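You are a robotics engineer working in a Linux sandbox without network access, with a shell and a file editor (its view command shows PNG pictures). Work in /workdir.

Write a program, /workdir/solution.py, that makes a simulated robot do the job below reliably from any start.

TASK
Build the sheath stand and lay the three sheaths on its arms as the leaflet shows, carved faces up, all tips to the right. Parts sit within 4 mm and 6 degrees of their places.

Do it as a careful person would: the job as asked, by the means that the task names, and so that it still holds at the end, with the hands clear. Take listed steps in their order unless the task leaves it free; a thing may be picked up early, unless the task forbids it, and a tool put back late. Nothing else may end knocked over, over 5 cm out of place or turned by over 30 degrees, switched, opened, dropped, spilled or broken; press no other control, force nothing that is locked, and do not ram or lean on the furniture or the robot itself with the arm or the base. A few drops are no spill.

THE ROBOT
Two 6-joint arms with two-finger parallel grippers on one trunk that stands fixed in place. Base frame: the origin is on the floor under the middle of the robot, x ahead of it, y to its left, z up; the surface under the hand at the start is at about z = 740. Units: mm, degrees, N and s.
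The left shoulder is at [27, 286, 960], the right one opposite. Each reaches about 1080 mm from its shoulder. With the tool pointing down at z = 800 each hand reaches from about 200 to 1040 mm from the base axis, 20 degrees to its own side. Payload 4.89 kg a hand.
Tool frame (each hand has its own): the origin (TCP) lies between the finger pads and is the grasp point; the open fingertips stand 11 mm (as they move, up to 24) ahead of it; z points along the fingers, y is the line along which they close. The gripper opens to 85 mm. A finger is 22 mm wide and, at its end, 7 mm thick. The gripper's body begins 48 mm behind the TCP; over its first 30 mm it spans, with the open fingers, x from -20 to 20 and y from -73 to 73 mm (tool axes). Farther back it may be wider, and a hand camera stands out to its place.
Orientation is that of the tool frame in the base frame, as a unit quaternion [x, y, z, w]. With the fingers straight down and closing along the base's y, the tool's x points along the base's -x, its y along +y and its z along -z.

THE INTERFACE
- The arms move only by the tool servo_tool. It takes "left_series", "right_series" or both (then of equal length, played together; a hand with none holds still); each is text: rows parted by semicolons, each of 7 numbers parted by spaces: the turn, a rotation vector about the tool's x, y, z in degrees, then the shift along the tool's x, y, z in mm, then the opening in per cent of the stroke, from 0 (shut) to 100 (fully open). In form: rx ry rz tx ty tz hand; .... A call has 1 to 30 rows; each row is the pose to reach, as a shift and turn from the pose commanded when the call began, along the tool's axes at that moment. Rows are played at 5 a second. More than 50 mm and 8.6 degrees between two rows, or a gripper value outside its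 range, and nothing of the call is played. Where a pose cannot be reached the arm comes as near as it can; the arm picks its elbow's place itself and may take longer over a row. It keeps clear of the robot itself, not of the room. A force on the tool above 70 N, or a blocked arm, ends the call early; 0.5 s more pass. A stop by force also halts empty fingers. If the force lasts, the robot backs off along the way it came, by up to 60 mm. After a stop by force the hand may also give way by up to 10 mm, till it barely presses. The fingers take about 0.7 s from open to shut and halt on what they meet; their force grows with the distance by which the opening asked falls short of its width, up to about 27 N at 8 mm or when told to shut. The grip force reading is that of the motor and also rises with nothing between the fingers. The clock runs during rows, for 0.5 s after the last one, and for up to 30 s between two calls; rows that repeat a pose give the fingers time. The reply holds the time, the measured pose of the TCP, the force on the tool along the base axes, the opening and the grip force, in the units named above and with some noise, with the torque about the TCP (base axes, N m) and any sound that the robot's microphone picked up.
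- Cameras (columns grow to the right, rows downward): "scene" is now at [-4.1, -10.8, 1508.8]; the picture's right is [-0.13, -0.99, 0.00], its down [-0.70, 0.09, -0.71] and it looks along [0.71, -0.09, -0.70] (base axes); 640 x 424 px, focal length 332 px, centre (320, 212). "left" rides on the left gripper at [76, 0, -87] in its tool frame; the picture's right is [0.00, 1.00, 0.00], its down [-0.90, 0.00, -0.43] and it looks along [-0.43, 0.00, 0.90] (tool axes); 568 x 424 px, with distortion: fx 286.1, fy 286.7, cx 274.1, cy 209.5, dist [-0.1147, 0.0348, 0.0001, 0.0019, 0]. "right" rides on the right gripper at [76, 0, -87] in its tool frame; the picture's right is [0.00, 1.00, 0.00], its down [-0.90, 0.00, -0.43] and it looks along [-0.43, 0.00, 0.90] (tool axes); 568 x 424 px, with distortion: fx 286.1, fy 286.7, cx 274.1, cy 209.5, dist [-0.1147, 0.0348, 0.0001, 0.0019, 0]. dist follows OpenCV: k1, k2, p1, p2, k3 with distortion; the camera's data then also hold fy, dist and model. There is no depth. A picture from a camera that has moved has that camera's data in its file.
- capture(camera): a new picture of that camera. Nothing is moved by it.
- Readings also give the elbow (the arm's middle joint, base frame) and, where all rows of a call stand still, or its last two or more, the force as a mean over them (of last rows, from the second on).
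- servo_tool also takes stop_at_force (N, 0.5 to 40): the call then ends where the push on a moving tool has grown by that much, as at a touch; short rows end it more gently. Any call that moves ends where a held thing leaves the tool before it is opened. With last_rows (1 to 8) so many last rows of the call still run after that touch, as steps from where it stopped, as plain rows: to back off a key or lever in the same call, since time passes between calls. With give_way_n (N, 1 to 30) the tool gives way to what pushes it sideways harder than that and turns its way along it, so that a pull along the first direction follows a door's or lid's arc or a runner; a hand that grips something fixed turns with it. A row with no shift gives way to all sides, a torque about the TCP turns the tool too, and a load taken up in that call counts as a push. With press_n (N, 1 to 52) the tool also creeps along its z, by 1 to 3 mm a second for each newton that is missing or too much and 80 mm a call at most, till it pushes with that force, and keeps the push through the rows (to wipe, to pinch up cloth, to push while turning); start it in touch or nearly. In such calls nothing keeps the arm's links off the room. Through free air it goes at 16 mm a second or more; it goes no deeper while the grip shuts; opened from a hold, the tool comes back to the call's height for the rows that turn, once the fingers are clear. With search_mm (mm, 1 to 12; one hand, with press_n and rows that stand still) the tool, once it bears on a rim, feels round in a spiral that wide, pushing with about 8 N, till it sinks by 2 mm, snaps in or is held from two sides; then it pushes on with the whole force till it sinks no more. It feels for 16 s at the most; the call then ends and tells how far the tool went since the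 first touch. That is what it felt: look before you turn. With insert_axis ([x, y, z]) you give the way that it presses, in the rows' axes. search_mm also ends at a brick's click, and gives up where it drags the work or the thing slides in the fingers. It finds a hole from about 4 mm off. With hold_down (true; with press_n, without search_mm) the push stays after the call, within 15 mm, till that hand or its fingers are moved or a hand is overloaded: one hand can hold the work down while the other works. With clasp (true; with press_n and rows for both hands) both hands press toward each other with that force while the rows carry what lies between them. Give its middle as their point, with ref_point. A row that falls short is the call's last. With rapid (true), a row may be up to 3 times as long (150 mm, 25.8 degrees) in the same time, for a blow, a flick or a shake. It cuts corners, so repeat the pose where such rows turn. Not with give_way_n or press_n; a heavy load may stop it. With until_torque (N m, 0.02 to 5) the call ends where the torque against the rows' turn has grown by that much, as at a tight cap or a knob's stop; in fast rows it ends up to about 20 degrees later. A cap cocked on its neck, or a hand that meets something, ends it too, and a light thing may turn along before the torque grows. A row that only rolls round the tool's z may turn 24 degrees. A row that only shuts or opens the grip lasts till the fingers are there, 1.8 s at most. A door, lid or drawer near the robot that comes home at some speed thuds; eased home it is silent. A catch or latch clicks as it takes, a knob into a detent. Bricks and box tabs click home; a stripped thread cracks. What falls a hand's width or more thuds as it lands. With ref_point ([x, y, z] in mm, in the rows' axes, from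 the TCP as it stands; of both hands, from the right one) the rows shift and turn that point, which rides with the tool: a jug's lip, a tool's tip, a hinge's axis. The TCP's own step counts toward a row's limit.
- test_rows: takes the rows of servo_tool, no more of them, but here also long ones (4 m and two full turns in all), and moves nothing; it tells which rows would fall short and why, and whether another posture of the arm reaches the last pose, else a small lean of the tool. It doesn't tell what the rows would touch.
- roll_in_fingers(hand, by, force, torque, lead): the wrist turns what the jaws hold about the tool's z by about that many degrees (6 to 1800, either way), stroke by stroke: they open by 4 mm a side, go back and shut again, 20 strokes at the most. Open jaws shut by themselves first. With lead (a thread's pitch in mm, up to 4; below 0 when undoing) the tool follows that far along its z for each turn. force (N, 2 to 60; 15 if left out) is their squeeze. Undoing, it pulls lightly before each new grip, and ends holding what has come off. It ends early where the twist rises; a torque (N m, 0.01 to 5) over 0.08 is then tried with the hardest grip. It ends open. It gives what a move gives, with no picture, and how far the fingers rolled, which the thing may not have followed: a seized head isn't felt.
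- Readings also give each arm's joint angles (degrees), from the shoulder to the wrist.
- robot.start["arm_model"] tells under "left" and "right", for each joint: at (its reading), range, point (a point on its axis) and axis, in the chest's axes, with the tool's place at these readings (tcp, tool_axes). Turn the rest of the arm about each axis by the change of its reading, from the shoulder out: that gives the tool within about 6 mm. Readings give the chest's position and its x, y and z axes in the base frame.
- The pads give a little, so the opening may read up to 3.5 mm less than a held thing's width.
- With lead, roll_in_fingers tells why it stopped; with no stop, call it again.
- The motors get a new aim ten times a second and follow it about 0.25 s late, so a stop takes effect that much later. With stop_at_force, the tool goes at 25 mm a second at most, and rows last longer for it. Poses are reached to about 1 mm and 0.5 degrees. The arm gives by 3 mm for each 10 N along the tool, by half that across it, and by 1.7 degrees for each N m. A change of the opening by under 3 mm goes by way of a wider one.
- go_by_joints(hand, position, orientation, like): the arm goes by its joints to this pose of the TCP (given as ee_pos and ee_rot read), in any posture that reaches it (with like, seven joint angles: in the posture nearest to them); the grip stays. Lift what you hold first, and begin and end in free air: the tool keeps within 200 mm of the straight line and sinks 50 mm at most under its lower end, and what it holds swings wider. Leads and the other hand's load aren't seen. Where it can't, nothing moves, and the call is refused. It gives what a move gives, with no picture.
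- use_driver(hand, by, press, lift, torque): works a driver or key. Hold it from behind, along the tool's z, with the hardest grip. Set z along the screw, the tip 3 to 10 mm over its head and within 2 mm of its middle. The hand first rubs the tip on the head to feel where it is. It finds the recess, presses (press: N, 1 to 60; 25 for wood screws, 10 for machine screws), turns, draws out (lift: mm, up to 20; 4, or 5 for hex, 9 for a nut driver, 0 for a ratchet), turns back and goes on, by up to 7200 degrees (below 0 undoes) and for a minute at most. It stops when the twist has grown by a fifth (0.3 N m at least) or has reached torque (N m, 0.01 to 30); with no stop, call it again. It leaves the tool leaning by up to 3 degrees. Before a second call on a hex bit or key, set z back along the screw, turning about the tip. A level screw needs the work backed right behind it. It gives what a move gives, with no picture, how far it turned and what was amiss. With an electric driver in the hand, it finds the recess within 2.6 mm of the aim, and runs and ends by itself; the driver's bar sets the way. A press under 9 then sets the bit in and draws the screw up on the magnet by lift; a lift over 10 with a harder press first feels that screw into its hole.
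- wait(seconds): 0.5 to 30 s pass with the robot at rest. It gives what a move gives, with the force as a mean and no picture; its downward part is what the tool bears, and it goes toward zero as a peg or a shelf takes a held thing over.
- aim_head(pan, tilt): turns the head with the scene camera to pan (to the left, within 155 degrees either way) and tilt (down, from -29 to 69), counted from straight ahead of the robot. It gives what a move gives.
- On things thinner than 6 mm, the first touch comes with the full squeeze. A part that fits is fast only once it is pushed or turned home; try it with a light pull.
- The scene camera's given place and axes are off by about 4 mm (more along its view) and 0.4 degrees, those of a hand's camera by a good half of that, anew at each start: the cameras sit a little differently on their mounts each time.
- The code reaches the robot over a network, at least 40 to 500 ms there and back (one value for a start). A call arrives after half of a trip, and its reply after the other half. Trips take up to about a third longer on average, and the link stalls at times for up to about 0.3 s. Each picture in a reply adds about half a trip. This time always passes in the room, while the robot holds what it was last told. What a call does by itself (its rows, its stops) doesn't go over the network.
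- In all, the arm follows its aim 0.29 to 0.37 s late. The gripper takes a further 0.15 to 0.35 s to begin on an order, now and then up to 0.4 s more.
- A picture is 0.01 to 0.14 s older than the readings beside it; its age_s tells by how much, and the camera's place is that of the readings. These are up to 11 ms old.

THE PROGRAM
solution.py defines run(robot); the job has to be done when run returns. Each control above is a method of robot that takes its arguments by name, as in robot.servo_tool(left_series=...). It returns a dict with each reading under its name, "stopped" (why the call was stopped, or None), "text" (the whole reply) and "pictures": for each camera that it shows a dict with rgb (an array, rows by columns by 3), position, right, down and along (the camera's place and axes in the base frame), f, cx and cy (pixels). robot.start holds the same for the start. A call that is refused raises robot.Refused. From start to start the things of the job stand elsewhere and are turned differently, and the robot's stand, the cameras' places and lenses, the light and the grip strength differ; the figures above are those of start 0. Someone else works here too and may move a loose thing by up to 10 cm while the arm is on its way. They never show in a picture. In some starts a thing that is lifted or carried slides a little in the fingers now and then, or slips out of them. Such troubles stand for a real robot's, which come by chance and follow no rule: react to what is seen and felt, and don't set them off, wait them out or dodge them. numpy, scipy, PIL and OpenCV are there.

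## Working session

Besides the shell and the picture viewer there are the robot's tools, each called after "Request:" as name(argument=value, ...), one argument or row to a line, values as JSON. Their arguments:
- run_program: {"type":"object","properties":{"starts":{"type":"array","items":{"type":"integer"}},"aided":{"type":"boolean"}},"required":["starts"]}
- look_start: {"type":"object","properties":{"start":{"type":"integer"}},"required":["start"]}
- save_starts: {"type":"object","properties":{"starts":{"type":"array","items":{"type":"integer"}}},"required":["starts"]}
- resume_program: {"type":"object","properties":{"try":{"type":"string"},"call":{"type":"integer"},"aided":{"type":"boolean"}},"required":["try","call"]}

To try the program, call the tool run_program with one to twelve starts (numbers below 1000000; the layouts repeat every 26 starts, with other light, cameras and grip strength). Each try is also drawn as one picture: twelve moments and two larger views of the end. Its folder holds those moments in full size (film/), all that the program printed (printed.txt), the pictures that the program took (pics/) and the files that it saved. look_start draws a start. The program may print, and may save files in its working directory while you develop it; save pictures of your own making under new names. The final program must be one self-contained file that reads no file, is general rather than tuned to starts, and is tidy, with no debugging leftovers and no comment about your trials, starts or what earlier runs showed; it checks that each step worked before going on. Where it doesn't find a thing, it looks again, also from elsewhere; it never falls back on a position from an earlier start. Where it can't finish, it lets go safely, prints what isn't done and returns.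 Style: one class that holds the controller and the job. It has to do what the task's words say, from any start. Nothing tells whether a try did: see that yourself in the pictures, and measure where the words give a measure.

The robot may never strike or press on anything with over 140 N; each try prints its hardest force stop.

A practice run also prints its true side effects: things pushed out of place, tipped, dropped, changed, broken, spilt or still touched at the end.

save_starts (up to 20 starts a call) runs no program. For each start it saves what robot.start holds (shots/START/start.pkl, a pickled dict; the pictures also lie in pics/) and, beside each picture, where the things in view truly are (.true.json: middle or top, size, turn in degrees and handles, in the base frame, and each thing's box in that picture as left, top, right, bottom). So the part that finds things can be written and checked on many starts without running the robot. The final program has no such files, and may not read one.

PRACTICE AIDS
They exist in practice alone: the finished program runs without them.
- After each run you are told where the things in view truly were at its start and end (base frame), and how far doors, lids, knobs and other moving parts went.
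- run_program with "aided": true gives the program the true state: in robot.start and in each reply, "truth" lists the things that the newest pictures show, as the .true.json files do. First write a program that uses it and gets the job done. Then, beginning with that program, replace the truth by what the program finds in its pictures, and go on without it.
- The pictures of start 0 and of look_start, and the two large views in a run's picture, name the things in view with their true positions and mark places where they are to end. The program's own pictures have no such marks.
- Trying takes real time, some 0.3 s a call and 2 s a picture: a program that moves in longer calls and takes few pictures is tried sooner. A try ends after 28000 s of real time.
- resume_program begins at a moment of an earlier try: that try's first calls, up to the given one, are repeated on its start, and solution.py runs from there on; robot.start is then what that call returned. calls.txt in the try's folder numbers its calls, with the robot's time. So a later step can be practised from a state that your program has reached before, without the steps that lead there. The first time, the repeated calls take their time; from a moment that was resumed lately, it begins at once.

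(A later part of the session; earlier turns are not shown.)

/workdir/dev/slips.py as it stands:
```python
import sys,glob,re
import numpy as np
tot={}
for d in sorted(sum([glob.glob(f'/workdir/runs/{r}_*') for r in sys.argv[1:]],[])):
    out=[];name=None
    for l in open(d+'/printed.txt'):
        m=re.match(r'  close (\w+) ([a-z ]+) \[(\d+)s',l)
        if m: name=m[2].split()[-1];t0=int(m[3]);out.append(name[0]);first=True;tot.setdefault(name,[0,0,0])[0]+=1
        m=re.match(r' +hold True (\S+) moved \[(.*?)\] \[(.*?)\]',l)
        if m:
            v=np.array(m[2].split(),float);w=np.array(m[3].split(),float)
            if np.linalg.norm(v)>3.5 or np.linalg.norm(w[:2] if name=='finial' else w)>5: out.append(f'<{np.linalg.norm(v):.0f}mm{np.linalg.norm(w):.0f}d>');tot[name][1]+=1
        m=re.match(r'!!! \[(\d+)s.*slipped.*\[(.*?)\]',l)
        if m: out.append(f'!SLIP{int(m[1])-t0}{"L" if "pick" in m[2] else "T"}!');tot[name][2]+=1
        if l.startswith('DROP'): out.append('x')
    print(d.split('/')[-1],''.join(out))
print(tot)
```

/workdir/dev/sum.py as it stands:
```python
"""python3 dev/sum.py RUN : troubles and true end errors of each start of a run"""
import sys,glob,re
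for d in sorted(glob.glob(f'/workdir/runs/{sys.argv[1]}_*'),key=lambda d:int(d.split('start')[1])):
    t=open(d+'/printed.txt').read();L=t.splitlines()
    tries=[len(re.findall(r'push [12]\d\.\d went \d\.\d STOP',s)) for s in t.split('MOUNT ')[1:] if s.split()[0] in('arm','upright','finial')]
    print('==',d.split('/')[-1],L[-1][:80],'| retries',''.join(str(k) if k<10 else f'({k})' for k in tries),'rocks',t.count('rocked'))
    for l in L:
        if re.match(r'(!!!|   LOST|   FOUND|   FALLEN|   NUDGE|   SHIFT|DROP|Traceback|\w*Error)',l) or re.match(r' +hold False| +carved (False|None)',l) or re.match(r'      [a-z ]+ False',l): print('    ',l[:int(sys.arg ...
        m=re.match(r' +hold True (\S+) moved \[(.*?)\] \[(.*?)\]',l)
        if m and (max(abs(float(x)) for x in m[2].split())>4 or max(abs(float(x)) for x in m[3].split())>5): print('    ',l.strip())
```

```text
truly, at the start (base frame, mm): stand base middle [833.0, 2.0, 754.0], turned -81.0 degrees; stand upright middle [722.0, 209.0, 750.0], turned 87.0 degrees; brass finial middle [961.0, -69.0, 755.0], turned -8.0 degrees; stand arm middle [644.0, 138.0, 751.0], turned -86.0 degrees; stand arm middle [677.0, 95.0, 751.0], turned -89.0 degrees; stand arm middle [662.0, 41.0, 751.0], turned -77.0 degrees; stand upright middle [734.0, 333.0, 750.0], turned 76.0 degrees; brass finial middle [912.0, 265.0, 755.0], turned 128.0 degrees; stand arm middle [660.0, -30.0, 751.0], turned -80.0 degrees; stand arm middle [680.0, -75.0, 751.0], turned -98.0 degrees; stand arm middle [670.0, -129.0, 751.0], turned -104.0 degrees; stand rail middle [818.0, 465.0, 753.0], turned -35.0 degrees; dark finished sheath middle [787.0, -452.0, 750.0], turned 4.0 degrees; red finished sheath middle [867.0, -227.0, 750.0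], turned -168.0 degrees; pale finished sheath middle [846.0, -356.0, 750.0], turned 6.0 degrees
truly, at the end (base frame, mm): stand base middle [833.0, 2.0, 754.0], turned -81.0 degrees; stand upright middle [848.0, 81.0, 861.0], turned -81.0 degrees; brass finial middle [663.0, -201.0, 755.0], turned -11.0 degrees; stand arm middle [644.0, 138.0, 751.0], turned -86.0 degrees; stand arm middle [677.0, 95.0, 751.0], turned -89.0 degrees; stand arm middle [662.0, 41.0, 751.0], turned -77.0 degrees; stand upright middle [873.0, -67.0, 861.0], turned 99.0 degrees; brass finial middle [912.0, 265.0, 755.0], turned 128.0 degrees; stand arm middle [660.0, -30.0, 751.0], turned -80.0 degrees; stand arm middle [680.0, -75.0, 751.0], turned -98.0 degrees; stand arm middle [670.0, -129.0, 751.0], turned -104.0 degrees; stand rail middle [874.0, 8.0, 991.0], turned 100.0 degrees; dark finished sheath middle [787.0, -452.0, 750.0], turned 4.0 degrees; red finished sheath middle [867.0, -227.0, 750.0], turned -168.0 degrees; pale finished sheath middle [846.0, -356.0, 750.0], turned 6.0 degrees; stand leaflet middle [1140.0, -58.0, 873.0], turned -90.0 degrees
over [585s c271 v61 cpu361] no way to let the rail go ['recover', 'empty_hands', 'shed']
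MOUNT rail [  0.   42.1 195.7] [585s c271 v61 cpu361]
!!! [585s c271 v61 cpu380] no free way for the left arm ['advance', 'mount', 'mount', 'fetch', 'hand_over', 'travel'] 0.78/0.9 0.89/0.9 0.53/0.9
Trouble: no free way for the left arm
SET DOWN rail [616s c272 v61 cpu383]
!!! in recover [616s c272 v61 cpu406] no way to let the rail go ['recover', 'empty_hands', 'shed']
MOUNT rail [  0.   42.1 195.7] [616s c272 v61 cpu406]
!!! [616s c272 v61 cpu427] no free way for the left arm ['advance', 'mount', 'mount', 'fetch', 'hand_over', 'travel'] 0.78/0.9 0.89/0.9 0.53/0.9
Trouble: no free way for the left arm
SET DOWN rail [647s c273 v61 cpu430]
!!! in recover [647s c273 v61 cpu450] no way to let the rail go ['recover', 'empty_hands', 'shed']
MOUNT rail [  0.   42.1 195.7] [647s c273 v61 cpu450]
!!! [647s c273 v61 cpu468] no free way for the left arm ['advance', 'mount', 'mount', 'fetch', 'hand_over', 'travel'] 0.78/0.9 0.89/0.9 0.53/0.9
Trouble: no free way for the left arm
SET DOWN rail [678s c274 v61 cpu472]
!!! in recover [678s c274 v61 cpu490] no way to let the rail go ['recover', 'empty_hands', 'shed']
MOUNT rail [  0.   42.1 195.7] [678s c274 v61 cpu490]
!!! [678s c274 v61 cpu510] no free way for the left arm ['advance', 'mount', 'mount', 'fetch', 'hand_over', 'travel'] 0.78/0.9 0.89/0.9 0.53/0.9
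Trouble: no free way for the left arm
SET DOWN rail [709s c275 v61 cpu513]
!!! in recover [709s c275 v61 cpu533] no way to let the rail go ['recover', 'empty_hands', 'shed']
MOUNT rail [  0.   42.1 195.7] [709s c275 v61 cpu533]
!!! [709s c275 v61 cpu552] no free way for the left arm ['advance', 'mount', 'mount', 'fetch', 'hand_over', 'travel'] 0.78/0.9 0.89/0.9 0.53/0.9
Trouble: no free way for the left arm
SET DOWN rail [740s c276 v61 cpu555]
!!! in recover [740s c276 v61 cpu572] no way to let the rail go ['recover', 'empty_hands', 'shed']
MOUNT rail [  0.   42.1 195.7] [740s c276 v61 cpu572]
!!! [740s c276 v61 cpu592] no free way for the left arm ['advance', 'mount', 'mount', 'fetch', 'hand_over', 'travel'] 0.78/0.9 0.89/0.9 0.53/0.9
Trouble: no free way for the left arm
SET DOWN rail [771s c277 v61 cpu596]
!!! in recover [771s c277 v61 cpu615] no way to let the rail go ['recover', 'empty_hands', 'shed']
SET DOWN rail [771s c277 v61 cpu619]
SET DOWN rail [771s c277 v61 cpu641]
Not done: rail, arm, arm, arm, arm, arm, arm, finial, finial, dark sheath, red sheath, pale sheath

start 128: the program ran to its end; ended at 1080 s after 488 calls; force stops 0; side effects: none; picture: runs/023_start128/film.png
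truly, at the start (base frame, mm): stand base middle [842.0, 79.0, 754.0], turned -83.0 degrees; stand upright middle [717.0, 326.0, 750.0], turned 94.0 degrees; brass finial middle [959.0, 208.0, 755.0], turned 58.0 degrees; stand arm middle [669.0, 242.0, 751.0], turned -42.0 degrees; stand arm middle [676.0, 153.0, 751.0], turned -95.0 degrees; stand arm middle [680.0, 122.0, 751.0], turned -88.0 degrees; stand upright middle [745.0, 405.0, 750.0], turned 82.0 degrees; brass finial middle [880.0, 269.0, 755.0], turned -65.0 degrees; stand arm middle [657.0, 73.0, 751.0], turned -97.0 degrees; stand arm middle [666.0, 17.0, 751.0], turned -98.0 degrees; stand arm middle [654.0, -27.0, 751.0], turned -88.0 degrees; stand rail middle [890.0, 550.0, 753.0], turned 7.0 degrees; dark finished sheath middle [741.0, -390.0, 750.0], turned 143.0 degrees; red finished sheath middle [746.0, -121.0, 750.0], turned -177.0 degrees; pale finished sheath middle [893.0, -233.0, 750.0], turned 173.0 degrees
truly, at the end (base frame, mm): stand base middle [840.0, 79.0, 754.0], turned -83.0 degrees; stand upright middle [859.0, 157.0, 861.0], turned -83.0 degrees; brass finial middle [865.0, 6.0, 978.0], turned 69.0 degrees; stand arm middle [811.0, 150.0, 818.0], turned -83.0 degrees; stand arm middle [810.0, 150.0, 928.0], turned -82.0 degrees; stand arm middle [829.0, 2.0, 928.0], turned -83.0 degrees; stand upright middle [877.0, 8.0, 861.0], turned -83.0 degrees; brass finial middle [847.0, 155.0, 977.0], turned -63.0 degrees; stand arm middle [829.0, 1.0, 873.0], turned -82.0 degrees; stand arm middle [810.0, 150.0, 873.0], turned -82.0 degrees; stand arm middle [829.0, 2.0, 818.0], turned -83.0 degrees; stand rail middle [882.0, 84.0, 950.0], turned -83.0 degrees; dark finished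 sheath middle [815.0, 76.0, 829.0], turned -83.0 degrees; red finished sheath middle [815.0, 76.0, 884.0], turned -83.0 degrees; pale finished sheath middle [815.0, 76.0, 939.0], turned -83.0 degrees
08]
   align [956s c437 v121 cpu344] 0.74/0.8 0.78/0.4 0.79/0.4 part [  1.28 -65.75  30.09] [-17.53  -0.05   0.59]
     push 5.7 went 3.5 STOP F [-0.6, -1.1, -0.2]
     hold True 0.70 moved [-0.21  0.52 -0.04] [-0.02  0.03 -0.05]
   align [965s c444 v123 cpu345] 0.72/0.7 0.85/0.3 part [-0.59  6.65  5.01] [-17.99   0.21   0.54]
   inspect [971s c448 v125 cpu347] 0.71/0.7
      red sheath True [-0.6   0.82 -0.07 -0.6   0.23  0.06] [ 1.83 -0.09 -0.34]
MOUNT pale sheath [  0.  -26.  184.2] [971s c448 v125 cpu347]
     carved True
  close right pale sheath [979s c450 v126 cpu352] grip [-22.     0.    14.41] [ 0.  0. -1.] [ 0. -1.  0.] 0.71/0.8 0.51/0.9 0.52/0.9 0.48/0.9 0.48/0.9 0.71/0.8
     width 37.8 want 37.1 F [-1.1, 0.1, 1.7]
     hold True 0.54 moved [ 0.63 -0.05  0.26] [ 0.01 -0.12 -0.14]
  close left pale sheath [1004s c459 v128 cpu356] grip [ 37.85 -12.18   0.  ] [0.17 0.98 0.  ] [0. 0. 1.] 0.22/0.6 0.25/0.6 0.20/0.6 0.27/0.6 0.38/0.6 0.20/0.6
     width 20.1 want 19.0 F [-1.1, -0.5, -0.4]
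     hold True 0.58 moved [ 0.43  0.5  -0.05] [ 0.01 -0.12  0.19]
   align [1032s c469 v130 cpu366] 0.61/0.9 0.75/0.3 0.78/0.4 part [  1.83 -67.    30.96] [-17.7   -0.21   0.56]
     push 4.7 went 2.6 STOP F [-0.3, -0.4, 0.9]
     hold True 0.65 moved [-0.63 -0.05 -0.01] [-0.02 -0.04 -0.13]
   align [1044s c476 v132 cpu368] 0.65/0.8 part [-0.4   6.16  5.61] [-18.27   0.27   0.61]
   inspect [1050s c480 v134 cpu369] 0.63/0.8
      pale sheath True [-0.32  0.55  0.2  -0.32  0.5   0.23] [ 1.06 -0.02 -0.06]
   inspect [1068s c486 v136 cpu377] 0.58/0.9 0.40/1.0 0.53/0.9 0.54/1.0 0.29/0.9 0.29/1.0
      upright True [ 0.5  -0.72 -0.02] [ 0.07  0.   -0.  ]
      upright True [ 0.06 -0.88 -0.01] [-0.   -0.01  0.25]
      rail True [-0.33 -0.07 -0.1  -0.33 -0.36 -0.01] [ 0.8  -0.06 -0.21]
      arm True [ 0.78  0.8  -0.05] [ 2.01 -0.23  0.13]
      arm True [ 0.68  0.98 -0.52] [ 1.87 -0.63 -0.67]
      arm True [ 0.53  0.07 -0.85] [2.   0.48 0.51]
      arm True [ 0.98  1.07 -0.16] [ 2.71  0.29 -0.27]
      arm True [ 0.42 -0.13 -1.85] [0.35 0.21 0.97]
      arm True [-0.33  0.99 -1.58] [ 0.39 -1.13 -0.18]
      finial True [ 0.05 -0.37  0.34] [0.92 0.93 0.12]
      finial True [ 0.07 -0.37 -0.35] [-0.4  -0.03  0.22]
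      dark sheath True [-0.43  0.95 -0.02 -0.43  0.16  0.11] [ 0.46 -0.09 -0.65]
      red sheath True [-0.29  1.03 -0.01 -0.29  0.78  0.23] [ 0.29 -0.18 -0.21]
      pale sheath True [-0.52  0.41  0.26 -0.52  0.24  0.36] [ 1.83 -0.07 -0.13]
The stand is built.
```

```bash
cd /workdir; python3 dev/sum.py 023 200 | awk '!(/no free way for the left arm|no way to let the rail/ && c++>3)'; python3 dev/slips.py 023; head -60 runs/023_start127/printed.txt | cut -c1-210
```

```text
== 023_start108 The stand is built. | retries 0160010000 rocks 1
           arm False [-4.39 -3.41 -5.98] [-0.96 -0.04  5.57]
     hold True 0.47 moved [ -1.28  -2.19 -19.92] [ 20.74 -11.98  -0.  ]
== 023_start115 The stand is built. | retries 00000100000 rocks 0
        LOST rail [213s c85 v27 cpu113] 0.85/1.0 0.72/1.0 0.78/1.0 0.79/1.0 0.81/1.0 0.85/1.0
     !!! [213s c85 v27 cpu113] the rail slipped out of the fingers ['advance', 'mount', 'mount', 'bring', 'travel', 'follow', 'servo'] 0.85/1.0 0.72/1.0 0.78/1.0 0.79/1.0 0.81/1.0 0.85/1.0
        FALLEN lump 3374 [721.96 347.36 771.3 ] [(np.float64(0.59), array([730.77, 346.62, 747.04]), array([-0.03, -0.99,  0.11]))]
        FALLEN lump 34 [693.23  43.1  872.18] [(np.float64(0.39), array([623.14,  50.83, 886.68]), array([-0.14, -0.69,  0.71]))]
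        FOUND [233s c98 v31 cpu221] (array([729.53, 346.03, 745.99]), array([ 0.,  1., -0.])) 0.87/1.0
        LOST arm [410s c168 v53 cpu261] 0.72/1.0 0.59/1.0 0.59/1.0 0.63/1.0 0.64/1.0 0.70/1.0
     !!! [410s c168 v53 cpu261] the arm slipped out of the fingers ['advance', 'mount', 'mount', 'fetch', 'pick', 'follow', 'servo'] 0.72/1.0 0.59/1.0 0.59/1.0 0.63/1.0 0.64/1.0 0.70/1.0
     !!! in recover [411s c169 v53 cpu261] the left arm did not get there: stopped in row 1 (left hand): the held thing left the tool; the commanded pose is now the measured one ['recover', 'glide', 'follo
        FALLEN lump 242 [664.8   72.83 749.46] [(np.float64(0.83), array([667.71,  73.15, 751.32]), array([-0., -0.,  1.]))]
        FALLEN lump 30 [702.53 -75.57 824.47] [(np.float64(0.37), array([698.71, -75.22, 834.33]), array([0.08, 0.54, 0.83]))]
        FALLEN lump 20 [ 756.93 -159.1   775.4 ] [(np.float64(0.38), array([ 747.99, -150.32,  793.28]), array([ 0.78, -0.57, -0.27]))]
        FOUND [428s c179 v57 cpu317] (array([667.72,  73.23, 751.49]), array([-0., -0.,  1.])) 0.83/1.0
        LOST pale sheath [821s c350 v109 cpu422] 0.69/1.0 0.30/0.7
== 023_start116 The stand is built. | retries 0010200000 rocks 1
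     hold True 0.55 moved [ -0.07   5.24 -21.48] [-6.74 -0.01 -0.04]
     hold True 0.50 moved [0.52 0.02 1.02] [-0.04  6.14  0.07]
     hold True 0.73 moved [ 0.07 -4.56 -1.37] [ 0.16  0.01 -0.05]
== 023_start117 The stand is built. | retries 000000100000 rocks 2
        LOST upright [157s c56 v18 cpu95] 0.89/1.0 0.70/0.9 0.70/0.9 0.71/1.0 0.71/1.0 0.89/1.0
     !!! [157s c56 v18 cpu95] the upright slipped out of the fingers ['advance', 'mount', 'mount', 'fetch', 'pick', 'follow', 'servo'] 0.89/1.0 0.70/0.9 0.70/0.9 0.71/1.0 0.71/1.0 0.89/1.0
        FALLEN lump 7359 [763.09 215.65 763.21] [(np.float64(0.85), array([769.75, 212.74, 750.1 ]), array([-1.  , -0.01,  0.  ]))]
        FALLEN lump 192 [731.85   8.12 852.08] [(np.float64(0.26), array([736.71,  14.28, 849.4 ]), array([ 0.94, -0.14, -0.32]))]
        FALLEN lump 28 [708.76 264.01 838.  ] [(np.float64(0.11), array([673.67, 283.37, 882.44]), array([-0.49,  0.42,  0.76]))]
        FOUND [176s c68 v22 cpu265] (array([769.86, 212.81, 750.  ]), array([-1., -0.,  0.])) 0.84/1.0
     hold True 0.88 moved [ 1.38  0.04 -4.79] [-0.02 -1.8  -0.02]
        LOST finial [701s c297 v85 cpu375] 0.73/1.0 0.73/1.0 0.73/1.0 0.73/1.0 0.73/1.0 0.73/1.0
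     !!! [701s c297 v85 cpu375] the finial slipped out of the fingers ['advance', 'mount', 'mount', 'bring', 'travel', 'follow', 'servo'] 0.73/1.0 0.73/1.0 0.73/1.0 0.73/1.0 0.73/1.0 0.73/1.0
        LOST finial [723s c306 v87 cpu378] 0.08/1.0 0.12/1.0 0.12/0.9 0.10/1.0 0.13/0.8 0.14/1.0
        FALLEN lump 321 [943.31 171.49 759.8 ] [(np.float64(0.78), array([948.88, 168.51, 752.2 ]), array([-0.95, -0.3 ,  0.12]))]
        FALLEN lump 94 [825.47   5.59 762.96] []
        FALLEN lump 33 [784.42 -85.4  852.09] [(np.float64(0.37), array([ 788.41, -102.76,  850.81]), array([ 0.69,  0.47, -0.55]))]
        FOUND [740s c312 v89 cpu431] (array([948.88, 168.51, 752.2 ]), array([-0.95, -0.3 ,  0.12])) 0.71/1.0
        LOST finial [827s c335 v98 cpu449] 0.20/1.0
           red sheath False [ 0.03  1.34  0.27 -0.01  3.58  0.52] [ 0.28 -0.2   1.71]
== 023_start118 The stand is built. | retries 0000002100 rocks 1
        LOST dark sheath [692s c294 v92 cpu233] 0.11/0.7 0.68/0.6
== 023_start119 The stand is built. | retries 00200001100 rocks 1
        LOST arm [402s c164 v48 cpu137] 0.73/1.0 0.58/1.0 0.59/1.0 0.63/1.0 0.62/1.0 0.74/1.0
     !!! [402s c164 v48 cpu137] the arm slipped out of the fingers ['advance', 'mount', 'mount', 'bring', 'travel', 'follow', 'servo'] 0.73/1.0 0.58/1.0 0.59/1.0 0.63/1.0 0.62/1.0 0.74/1.0
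        LOST arm [421s c172 v50 cpu140] 0.08/0.8 0.07/0.8 0.07/0.8 0.07/0.7 0.06/0.8 0.07/0.8
        FALLEN lump 225 [758.71  62.47 748.71] [(np.float64(0.81), array([761.21,  62.25, 751.14]), array([-0.,  0.,  1.]))]
        FOUND [443s c180 v53 cpu164] (array([761.15,  62.29, 751.49]), array([-0.,  0.,  1.])) 0.80/1.0
== 023_start121 The stand is built. | retries 0000000100 rocks 1
     hold True 0.71 moved [ 0.03  8.61 -8.08] [6.69 0.18 0.14]
== 023_start122 The stand is built. | retries 0201100000 rocks 2
     hold True 0.70 moved [-0.97  0.05  0.57] [0.03 5.18 0.01]
== 023_start123 The stand is built. | retries 1101110000 rocks 1
     hold True 0.54 moved [ 5.33  3.72 -0.06] [ 0.03  0.05 -1.63]
     hold True 0.71 moved [-4.03 -0.19 -0.03] [ 0.01 -0.09 -0.15]
           red sheath False [-5.2   0.41  0.22 -5.22 -1.11  0.23] [ 2.15 -0.03 -0.8 ]
           red sheath False [-5.3  -0.08  0.21 -5.31 -1.05  0.1 ] [ 0.31  0.08 -0.7 ]
== 023_start124 The stand is built. | retries 0000000000 rocks 1
        LOST upright [176s c66 v23 cpu105] 0.02/1.0 0.89/0.6
== 023_start127 Not done: rail, arm, arm, arm, arm, arm, arm, finial, finial, dark sheath, red s | retries 000 rocks 0
        LOST upright [157s c62 v19 cpu101] 0.83/1.0 0.67/0.9 0.67/0.9 0.67/1.0 0.67/1.0 0.83/1.0
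     !!! [157s c62 v19 cpu101] the upright slipped out of the fingers ['advance', 'mount', 'mount', 'fetch', 'hand_over', 'travel', 'follow', 'servo'] 0.83/1.0 0.67/0.9 0.67/0.9 0.67/1.0 0.67/1.0 0.83/1.0
        FALLEN lump 8101 [711.25 264.79 765.74] [(np.float64(0.79), array([717.67, 263.69, 749.4 ]), array([1., 0., 0.]))]
        FALLEN lump 498 [623.35 302.34 866.49] [(np.float64(0.24), array([607.04, 354.73, 942.39]), array([ 0.58,  0.26, -0.78]))]
        FOUND [175s c74 v23 cpu199] (array([717.29, 263.87, 750.  ]), array([-1.,  0.,  0.])) 0.77/1.0
     hold True 0.63 moved [-0.16  3.38 -4.77] [ 2.75 -0.03 -0.16]
     !!! [408s c193 v47 cpu239] the rail does not go in ['advance', 'mount', 'mount', 'bring', 'insert'] 0.79/0.9 0.89/0.9 0.49/0.8
     !!! [519s c267 v61 cpu257] the rail does not go in ['advance', 'mount', 'mount', 'bring', 'insert'] 0.78/0.9 0.89/0.9 0.53/0.9
     !!! in recover [523s c269 v61 cpu280] no way to let the rail go ['recover', 'empty_hands', 'shed']
     !!! [523s c269 v61 cpu298] no free way for the left arm ['advance', 'mount', 'mount', 'fetch', 'hand_over', 'travel'] 0.78/0.9 0.89/0.9 0.53/0.9
     !!! in recover [554s c270 v61 cpu321] no way to let the rail go ['recover', 'empty_hands', 'shed']
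     !!! [554s c270 v61 cpu340] no free way for the left arm ['advance', 'mount', 'mount', 'fetch', 'hand_over', 'travel'] 0.78/0.9 0.89/0.9 0.53/0.9
== 023_start128 The stand is built. | retries 0000000002 rocks 3
     hold True 0.58 moved [ 7.09 -0.09 -2.22] [ 0.12 -0.5   0.27]
     hold True 0.43 moved [-6.07  0.02 -2.52] [-0.02 -1.47 -0.2 ]
     hold True 0.60 moved [ 0.31  0.48 -0.79] [-6.95  4.    0.  ]
     hold True 0.64 moved [-0.37 -0.21 -0.3 ] [ 3.98 -6.88 -0.  ]
023_start108 fuuurraaaaaaaff<20mm24d>ssssss
023_start115 buuur!SLIP18T!raaa!SLIP10L!aaaaffssssss
023_start116 uaa<22mm7d>buuur<1mm6d>aaaaa<5mm0d>affssssss
023_start117 uuu!SLIP15L!uur<5mm2d>raaaaaaf!SLIP15T!ffssssss
023_start118 uuurraaaaaaffssssss
023_start119 uuuraaa!SLIP19T!aaaaffssssss
023_start121 uuu<12mm7d>raaaaaaffsss<6mm2d>sss
023_start122 uuur<4mm0d><1mm5d>aaaaaaaffssssss
023_start123 uuurraaaaaaffssss<7mm2d><4mm0d>sss
023_start124 abuuuraaaaaaffssssss
023_start127 f<5mm0d>uu!SLIP21T!uu<6mm3d>r
023_start128 uuur<7mm1d><7mm1d>aaaaaaf<1mm8d>f<1mm8d>ssssss
{'finial': [25, 4, 1], 'upright': [40, 2, 2], 'rail': [17, 6, 1], 'arm': [73, 2, 2], 'sheath': [67, 3, 0], 'base': [3, 0, 0]}
survey [25s c16 v8 cpu73] missing [] mounts [ 0.89  1.18 -1.53  0.1  -0.12 -0.2 ] [ 0.28 -2.04  0.34 -0.1   0.08 -0.17] leaflet [1118.73  -56.1   875.88]
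SET DOWN finial [25s c16 v8 cpu77]
  close right finial [58s c18 v9 cpu80] grip [-0.   -4.92 13.53] [ 0.    0.34 -0.94] [-1.  0.  0.] 0.63/1.0 0.64/1.0 0.62/1.0 0.62/1.0 0.63/1.0 0.62/1.0
     width 21.1 want 22 F [0.3, -0.1, 0.5]
     hold True 0.58 moved [-0.03 -3.74  2.79] [-0.01 -0.    0.  ]
     push 21.0 went 18.7  F [-1.8, -0.6, 4.2]
   down at [ 662.76 -200.66  754.5 ] [ -0.     0.   -92.07] 0.87/0.4 0.76/0.8 0.76/1.0 0.79/1.0 0.57/1.0 0.69/0.3
MOUNT upright [-75.  28. 107.] [83s c30 v11 cpu84]
  close left upright [90s c32 v12 cpu88] grip [-14.43   0.     8.33] [ 0.87  0.   -0.5 ] [0. 1. 0.] 0.88/0.8 0.68/0.9 0.68/0.9 0.75/0.8 0.75/0.8 0.88/0.8
     width 53.7 want 54 F [-0.1, -0.7, 1.0]
     hold True 0.80 moved [0.21 0.03 0.56] [-0.05  0.03  0.03]
   align [113s c41 v14 cpu93] 0.81/0.6 0.84/0.7 part [-2.35 -0.56 36.63] [0.08 0.08 0.4 ]
     push 23.7 went 22.7  F [1.7, 0.5, 1.9]
     hold True 0.81 moved [-0.11  0.08  0.06] [0.12 0.15 0.03]
   align [124s c48 v16 cpu94] 0.82/0.6 0.82/0.6 part [-0.37 -0.68  0.65] [ 0.32 -0.32  0.04]
   inspect [129s c52 v18 cpu95] 0.87/0.6
      upright True [-0.   -0.52  0.02] [-0.21 -0.1   0.2 ]
MOUNT upright [ 75.  28. 107.] [129s c52 v18 cpu95]
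  close left upright [136s c54 v19 cpu101] grip [ 11.61   0.   -15.  ] [-1.  0. -0.] [ 0. -1.  0.] 0.83/1.0 0.67/0.9 0.67/0.9 0.67/1.0 0.67/1.0 0.83/1.0
     width 53.9 want 54 F [0.3, -1.0, 0.3]
   LOST upright [157s c62 v19 cpu101] 0.83/1.0 0.67/0.9 0.67/0.9 0.67/1.0 0.67/1.0 0.83/1.0
!!! [157s c62 v19 cpu101] the upright slipped out of the fingers ['advance', 'mount', 'mount', 'fetch', 'hand_over', 'travel', 'follow', 'servo'] 0.83/1.0 0.67/0.9 0.67/0.9 0.67/1.0 0.67/1.0 0.83/1.0
Trouble: the upright slipped out of the fingers
   LOOK FOR upright [690.21 211.74 838.46] [165s c66 v19 cpu101]
   FALLEN lump 8101 [711.25 264.79 765.74] [(np.float64(0.79), array([717.67, 263.69, 749.4 ]), array([1., 0., 0.]))]
   FALLEN lump 498 [623.35 302.34 866.49] [(np.float64(0.24), array([607.04, 354.73, 942.39]), array([ 0.58,  0.26, -0.78]))]
   FOUND [175s c74 v23 cpu199] (array([717.29, 263.87, 750.  ]), array([-1.,  0.,  0.])) 0.77/1.0
MOUNT upright [ 75.  28. 107.] [175s c74 v23 cpu199]
  close left upright [207s c76 v24 cpu204] grip [-13.21   0.    -2.33] [0.98 0.   0.17] [0. 1. 0.] 0.77/0.9 0.69/0.9 0.69/0.9 0.77/0.9 0.77/0.9 0.77/0.9
     width 53.9 want 54 F [0.4, -0.7, -1.9]
     hold True 0.59 moved [0.37 0.08 0.78] [ 0.06 -0.01  0.01]
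  close right upright [227s c84 v26 cpu208] grip [  0.   -11.58  49.21] [ 0.    0.94 -0.34] [-1.  0.  0.] 0.17/0.5 0.10/0.7 0.18/0.7 0.12/0.7 0.58/0.8 0.17/0.7
     width 19.9 want 20 F [-0.8, -2.0, -0.5]
     hold True 0.63 moved [-0.16  3.38 -4.77] [ 2.75 -0.03 -0.16]
   align [251s c94 v28 cpu213] 0.66/0.6 0.80/0.6 part [-2.07  4.46 30.27] [ 2.82  0.19 -0.09]
     push 23.1 went 22.5  F [0.3, 1.3, -0.5]
     hold True 0.67 moved [-0.05 -0.12 -0.25] [ 0.34 -0.01 -0.01]
   align [259s c99 v30 cpu214] 0.67/0.6 0.82/0.6 part [ 1.34 -0.2  -0.15] [ 0.19 -0.06  0.58]
   inspect [264s c103 v32 cpu215] 0.61/0.8
      upright True [ 1.4   0.58 -0.02] [-0.06 -0.06  0.41]
MOUNT rail [  0.   42.1 195.7] [264s c103 v32 cpu215]
  close left rail [270s c105 v33 cpu219] grip [-5.58  0.   15.32] [ 0.34  0.   -0.94] [ 0. -1.  0.] 0.92/0.9 0.90/0.8 0.90/0.8 0.90/0.9 0.90/0.9 0.92/0.9
     width 11.9 want 12 F [0.2, -0.8, 1.1]
     hold True 0.71 moved [ 0.17 -0.12 -0.15] [ 0.17 -0.22 -0.49]
   align [297s c114 v35 cpu227] 0.75/0.9 0.90/0.9 0.48/0.8 part [ 0.88  3.07 40.81] [ 0.05 -0.35 -0.22]
     push 29.5 went 5.6 STOP F [1.1, -0.5, 0.1]
     push 29.7 went 3.5 STOP F [-0.9, -0.4, -0.4]
     hold True 0.74 moved [0.08 0.01 0.04] [ 0.08 -0.4   0.03]
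   align [315s c128 v37 cpu229] 0.76/0.9 0.89/0.9 0.52/0.8 part [ 0.85  0.17 28.79] [ 0.26 -0.26 -0.1 ]
     push 30.6 went 4.1 STOP F [-0.9, 0.7, 0.8]
     push 30.2 went 6.2 STOP F [0.2, 0.8, 1.9]
     hold True 0.75 moved [-0.12 -0.02 -0.04] [ 0.09 -0.07  0.04]
   align [328s c137 v39 cpu231] 0.77/0.9 0.88/0.9 0.48/0.8 part [ 0.45  0.16 29.45] [ 0.15 -0.12 -0.27]
     push 29.2 went 5.8 STOP F [0.0, 0.9, -0.3]
     push 30.7 went 7.4 STOP F [1.0, 0.4, 1.0]
     hold True 0.78 moved [-0.16 -0.02  0.13] [ 0.08 -0.61 -0.  ]
   align [346s c150 v41 cpu233] 0.79/0.9 0.89/0.8 0.49/0.8 part [-0.55 -1.04 28.09] [ 0.42 -0.59  0.04]
     push 29.8 went 3.1 STOP F [0.7, -0.1, 0.1]
     push 29.6 went 3.1 STOP F [-0.4, 0.0, 0.7]
     hold True 0.78 moved [ 0.4   0.07 -0.31] [0.04 0.06 0.15]
```

View /workdir/runs/023_start127/film.png

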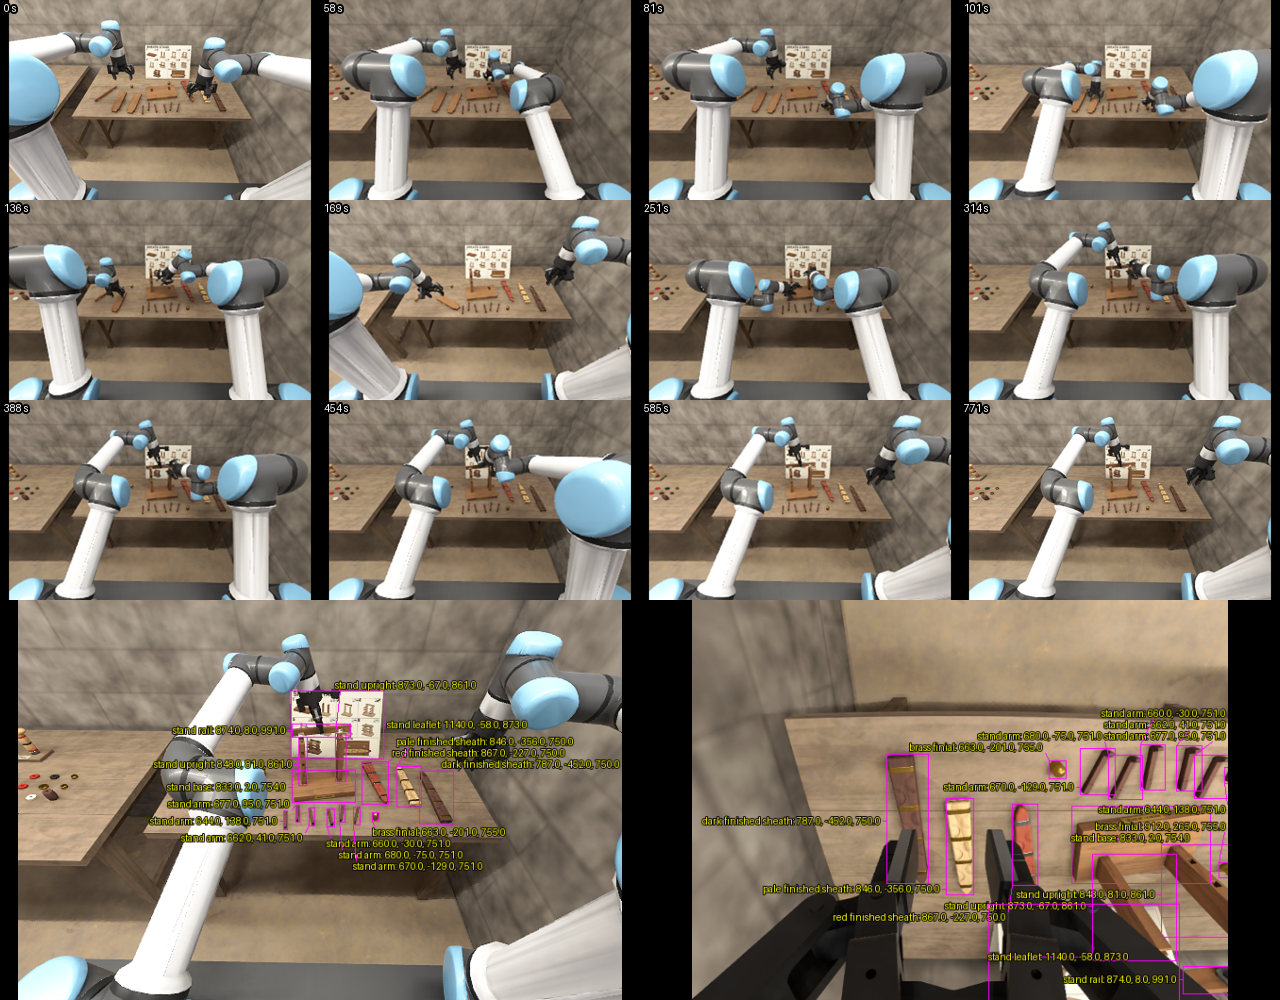

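```bash
cd /workdir; wc -l src/*; ls dev runs | head -120
```

```text
    15 src/00_head.py
   138 src/10_geom.py
   152 src/20_shapes.py
    91 src/25_robot.py
   411 src/30_vision.py
   230 src/35_grips.py
  1009 src/40_class.py
  2046 total
dev:
awk.py
col.py
dbg.py
det.py
dims.py
dropmock.py
dropper.py
e1.py
e2.py
e3.py
e4.py
ed.py
fitdims.py
kin.py
kit0.py
lib0.py
load.py
logs.py
m1.py
meas.py
mock.py
plan.py
runmock.py
sheet.py
slips.py
snap.py
src_old
sum.py
t.py
x1.py

runs:
003_start1
004_start2
005_start2
006_start23
007_start0
007_start1
007_start10
007_start12
007_start25
007_start6
008_start2
009_start2
010_start2
011_start2
012_start2
013_start2
014_start2
015_start2
016_start0
016_start22
016_start6
016_start9
017_start27
017_start29
017_start31
017_start33
017_start34
017_start36
017_start37
017_start38
017_start42
017_start46
017_start47
017_start51
018_start52
018_start53
018_start54
018_start55
018_start56
018_start57
018_start58
018_start59
019_start53
020_start27
020_start36
020_start53
020_start56
021_start27
021_start53
021_start56
022_start25
022_start6
023_start108
023_start115
023_start116
023_start117
023_start118
023_start119
023_start121
023_start122
023_start123
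023_start124
023_start127
023_start128
```

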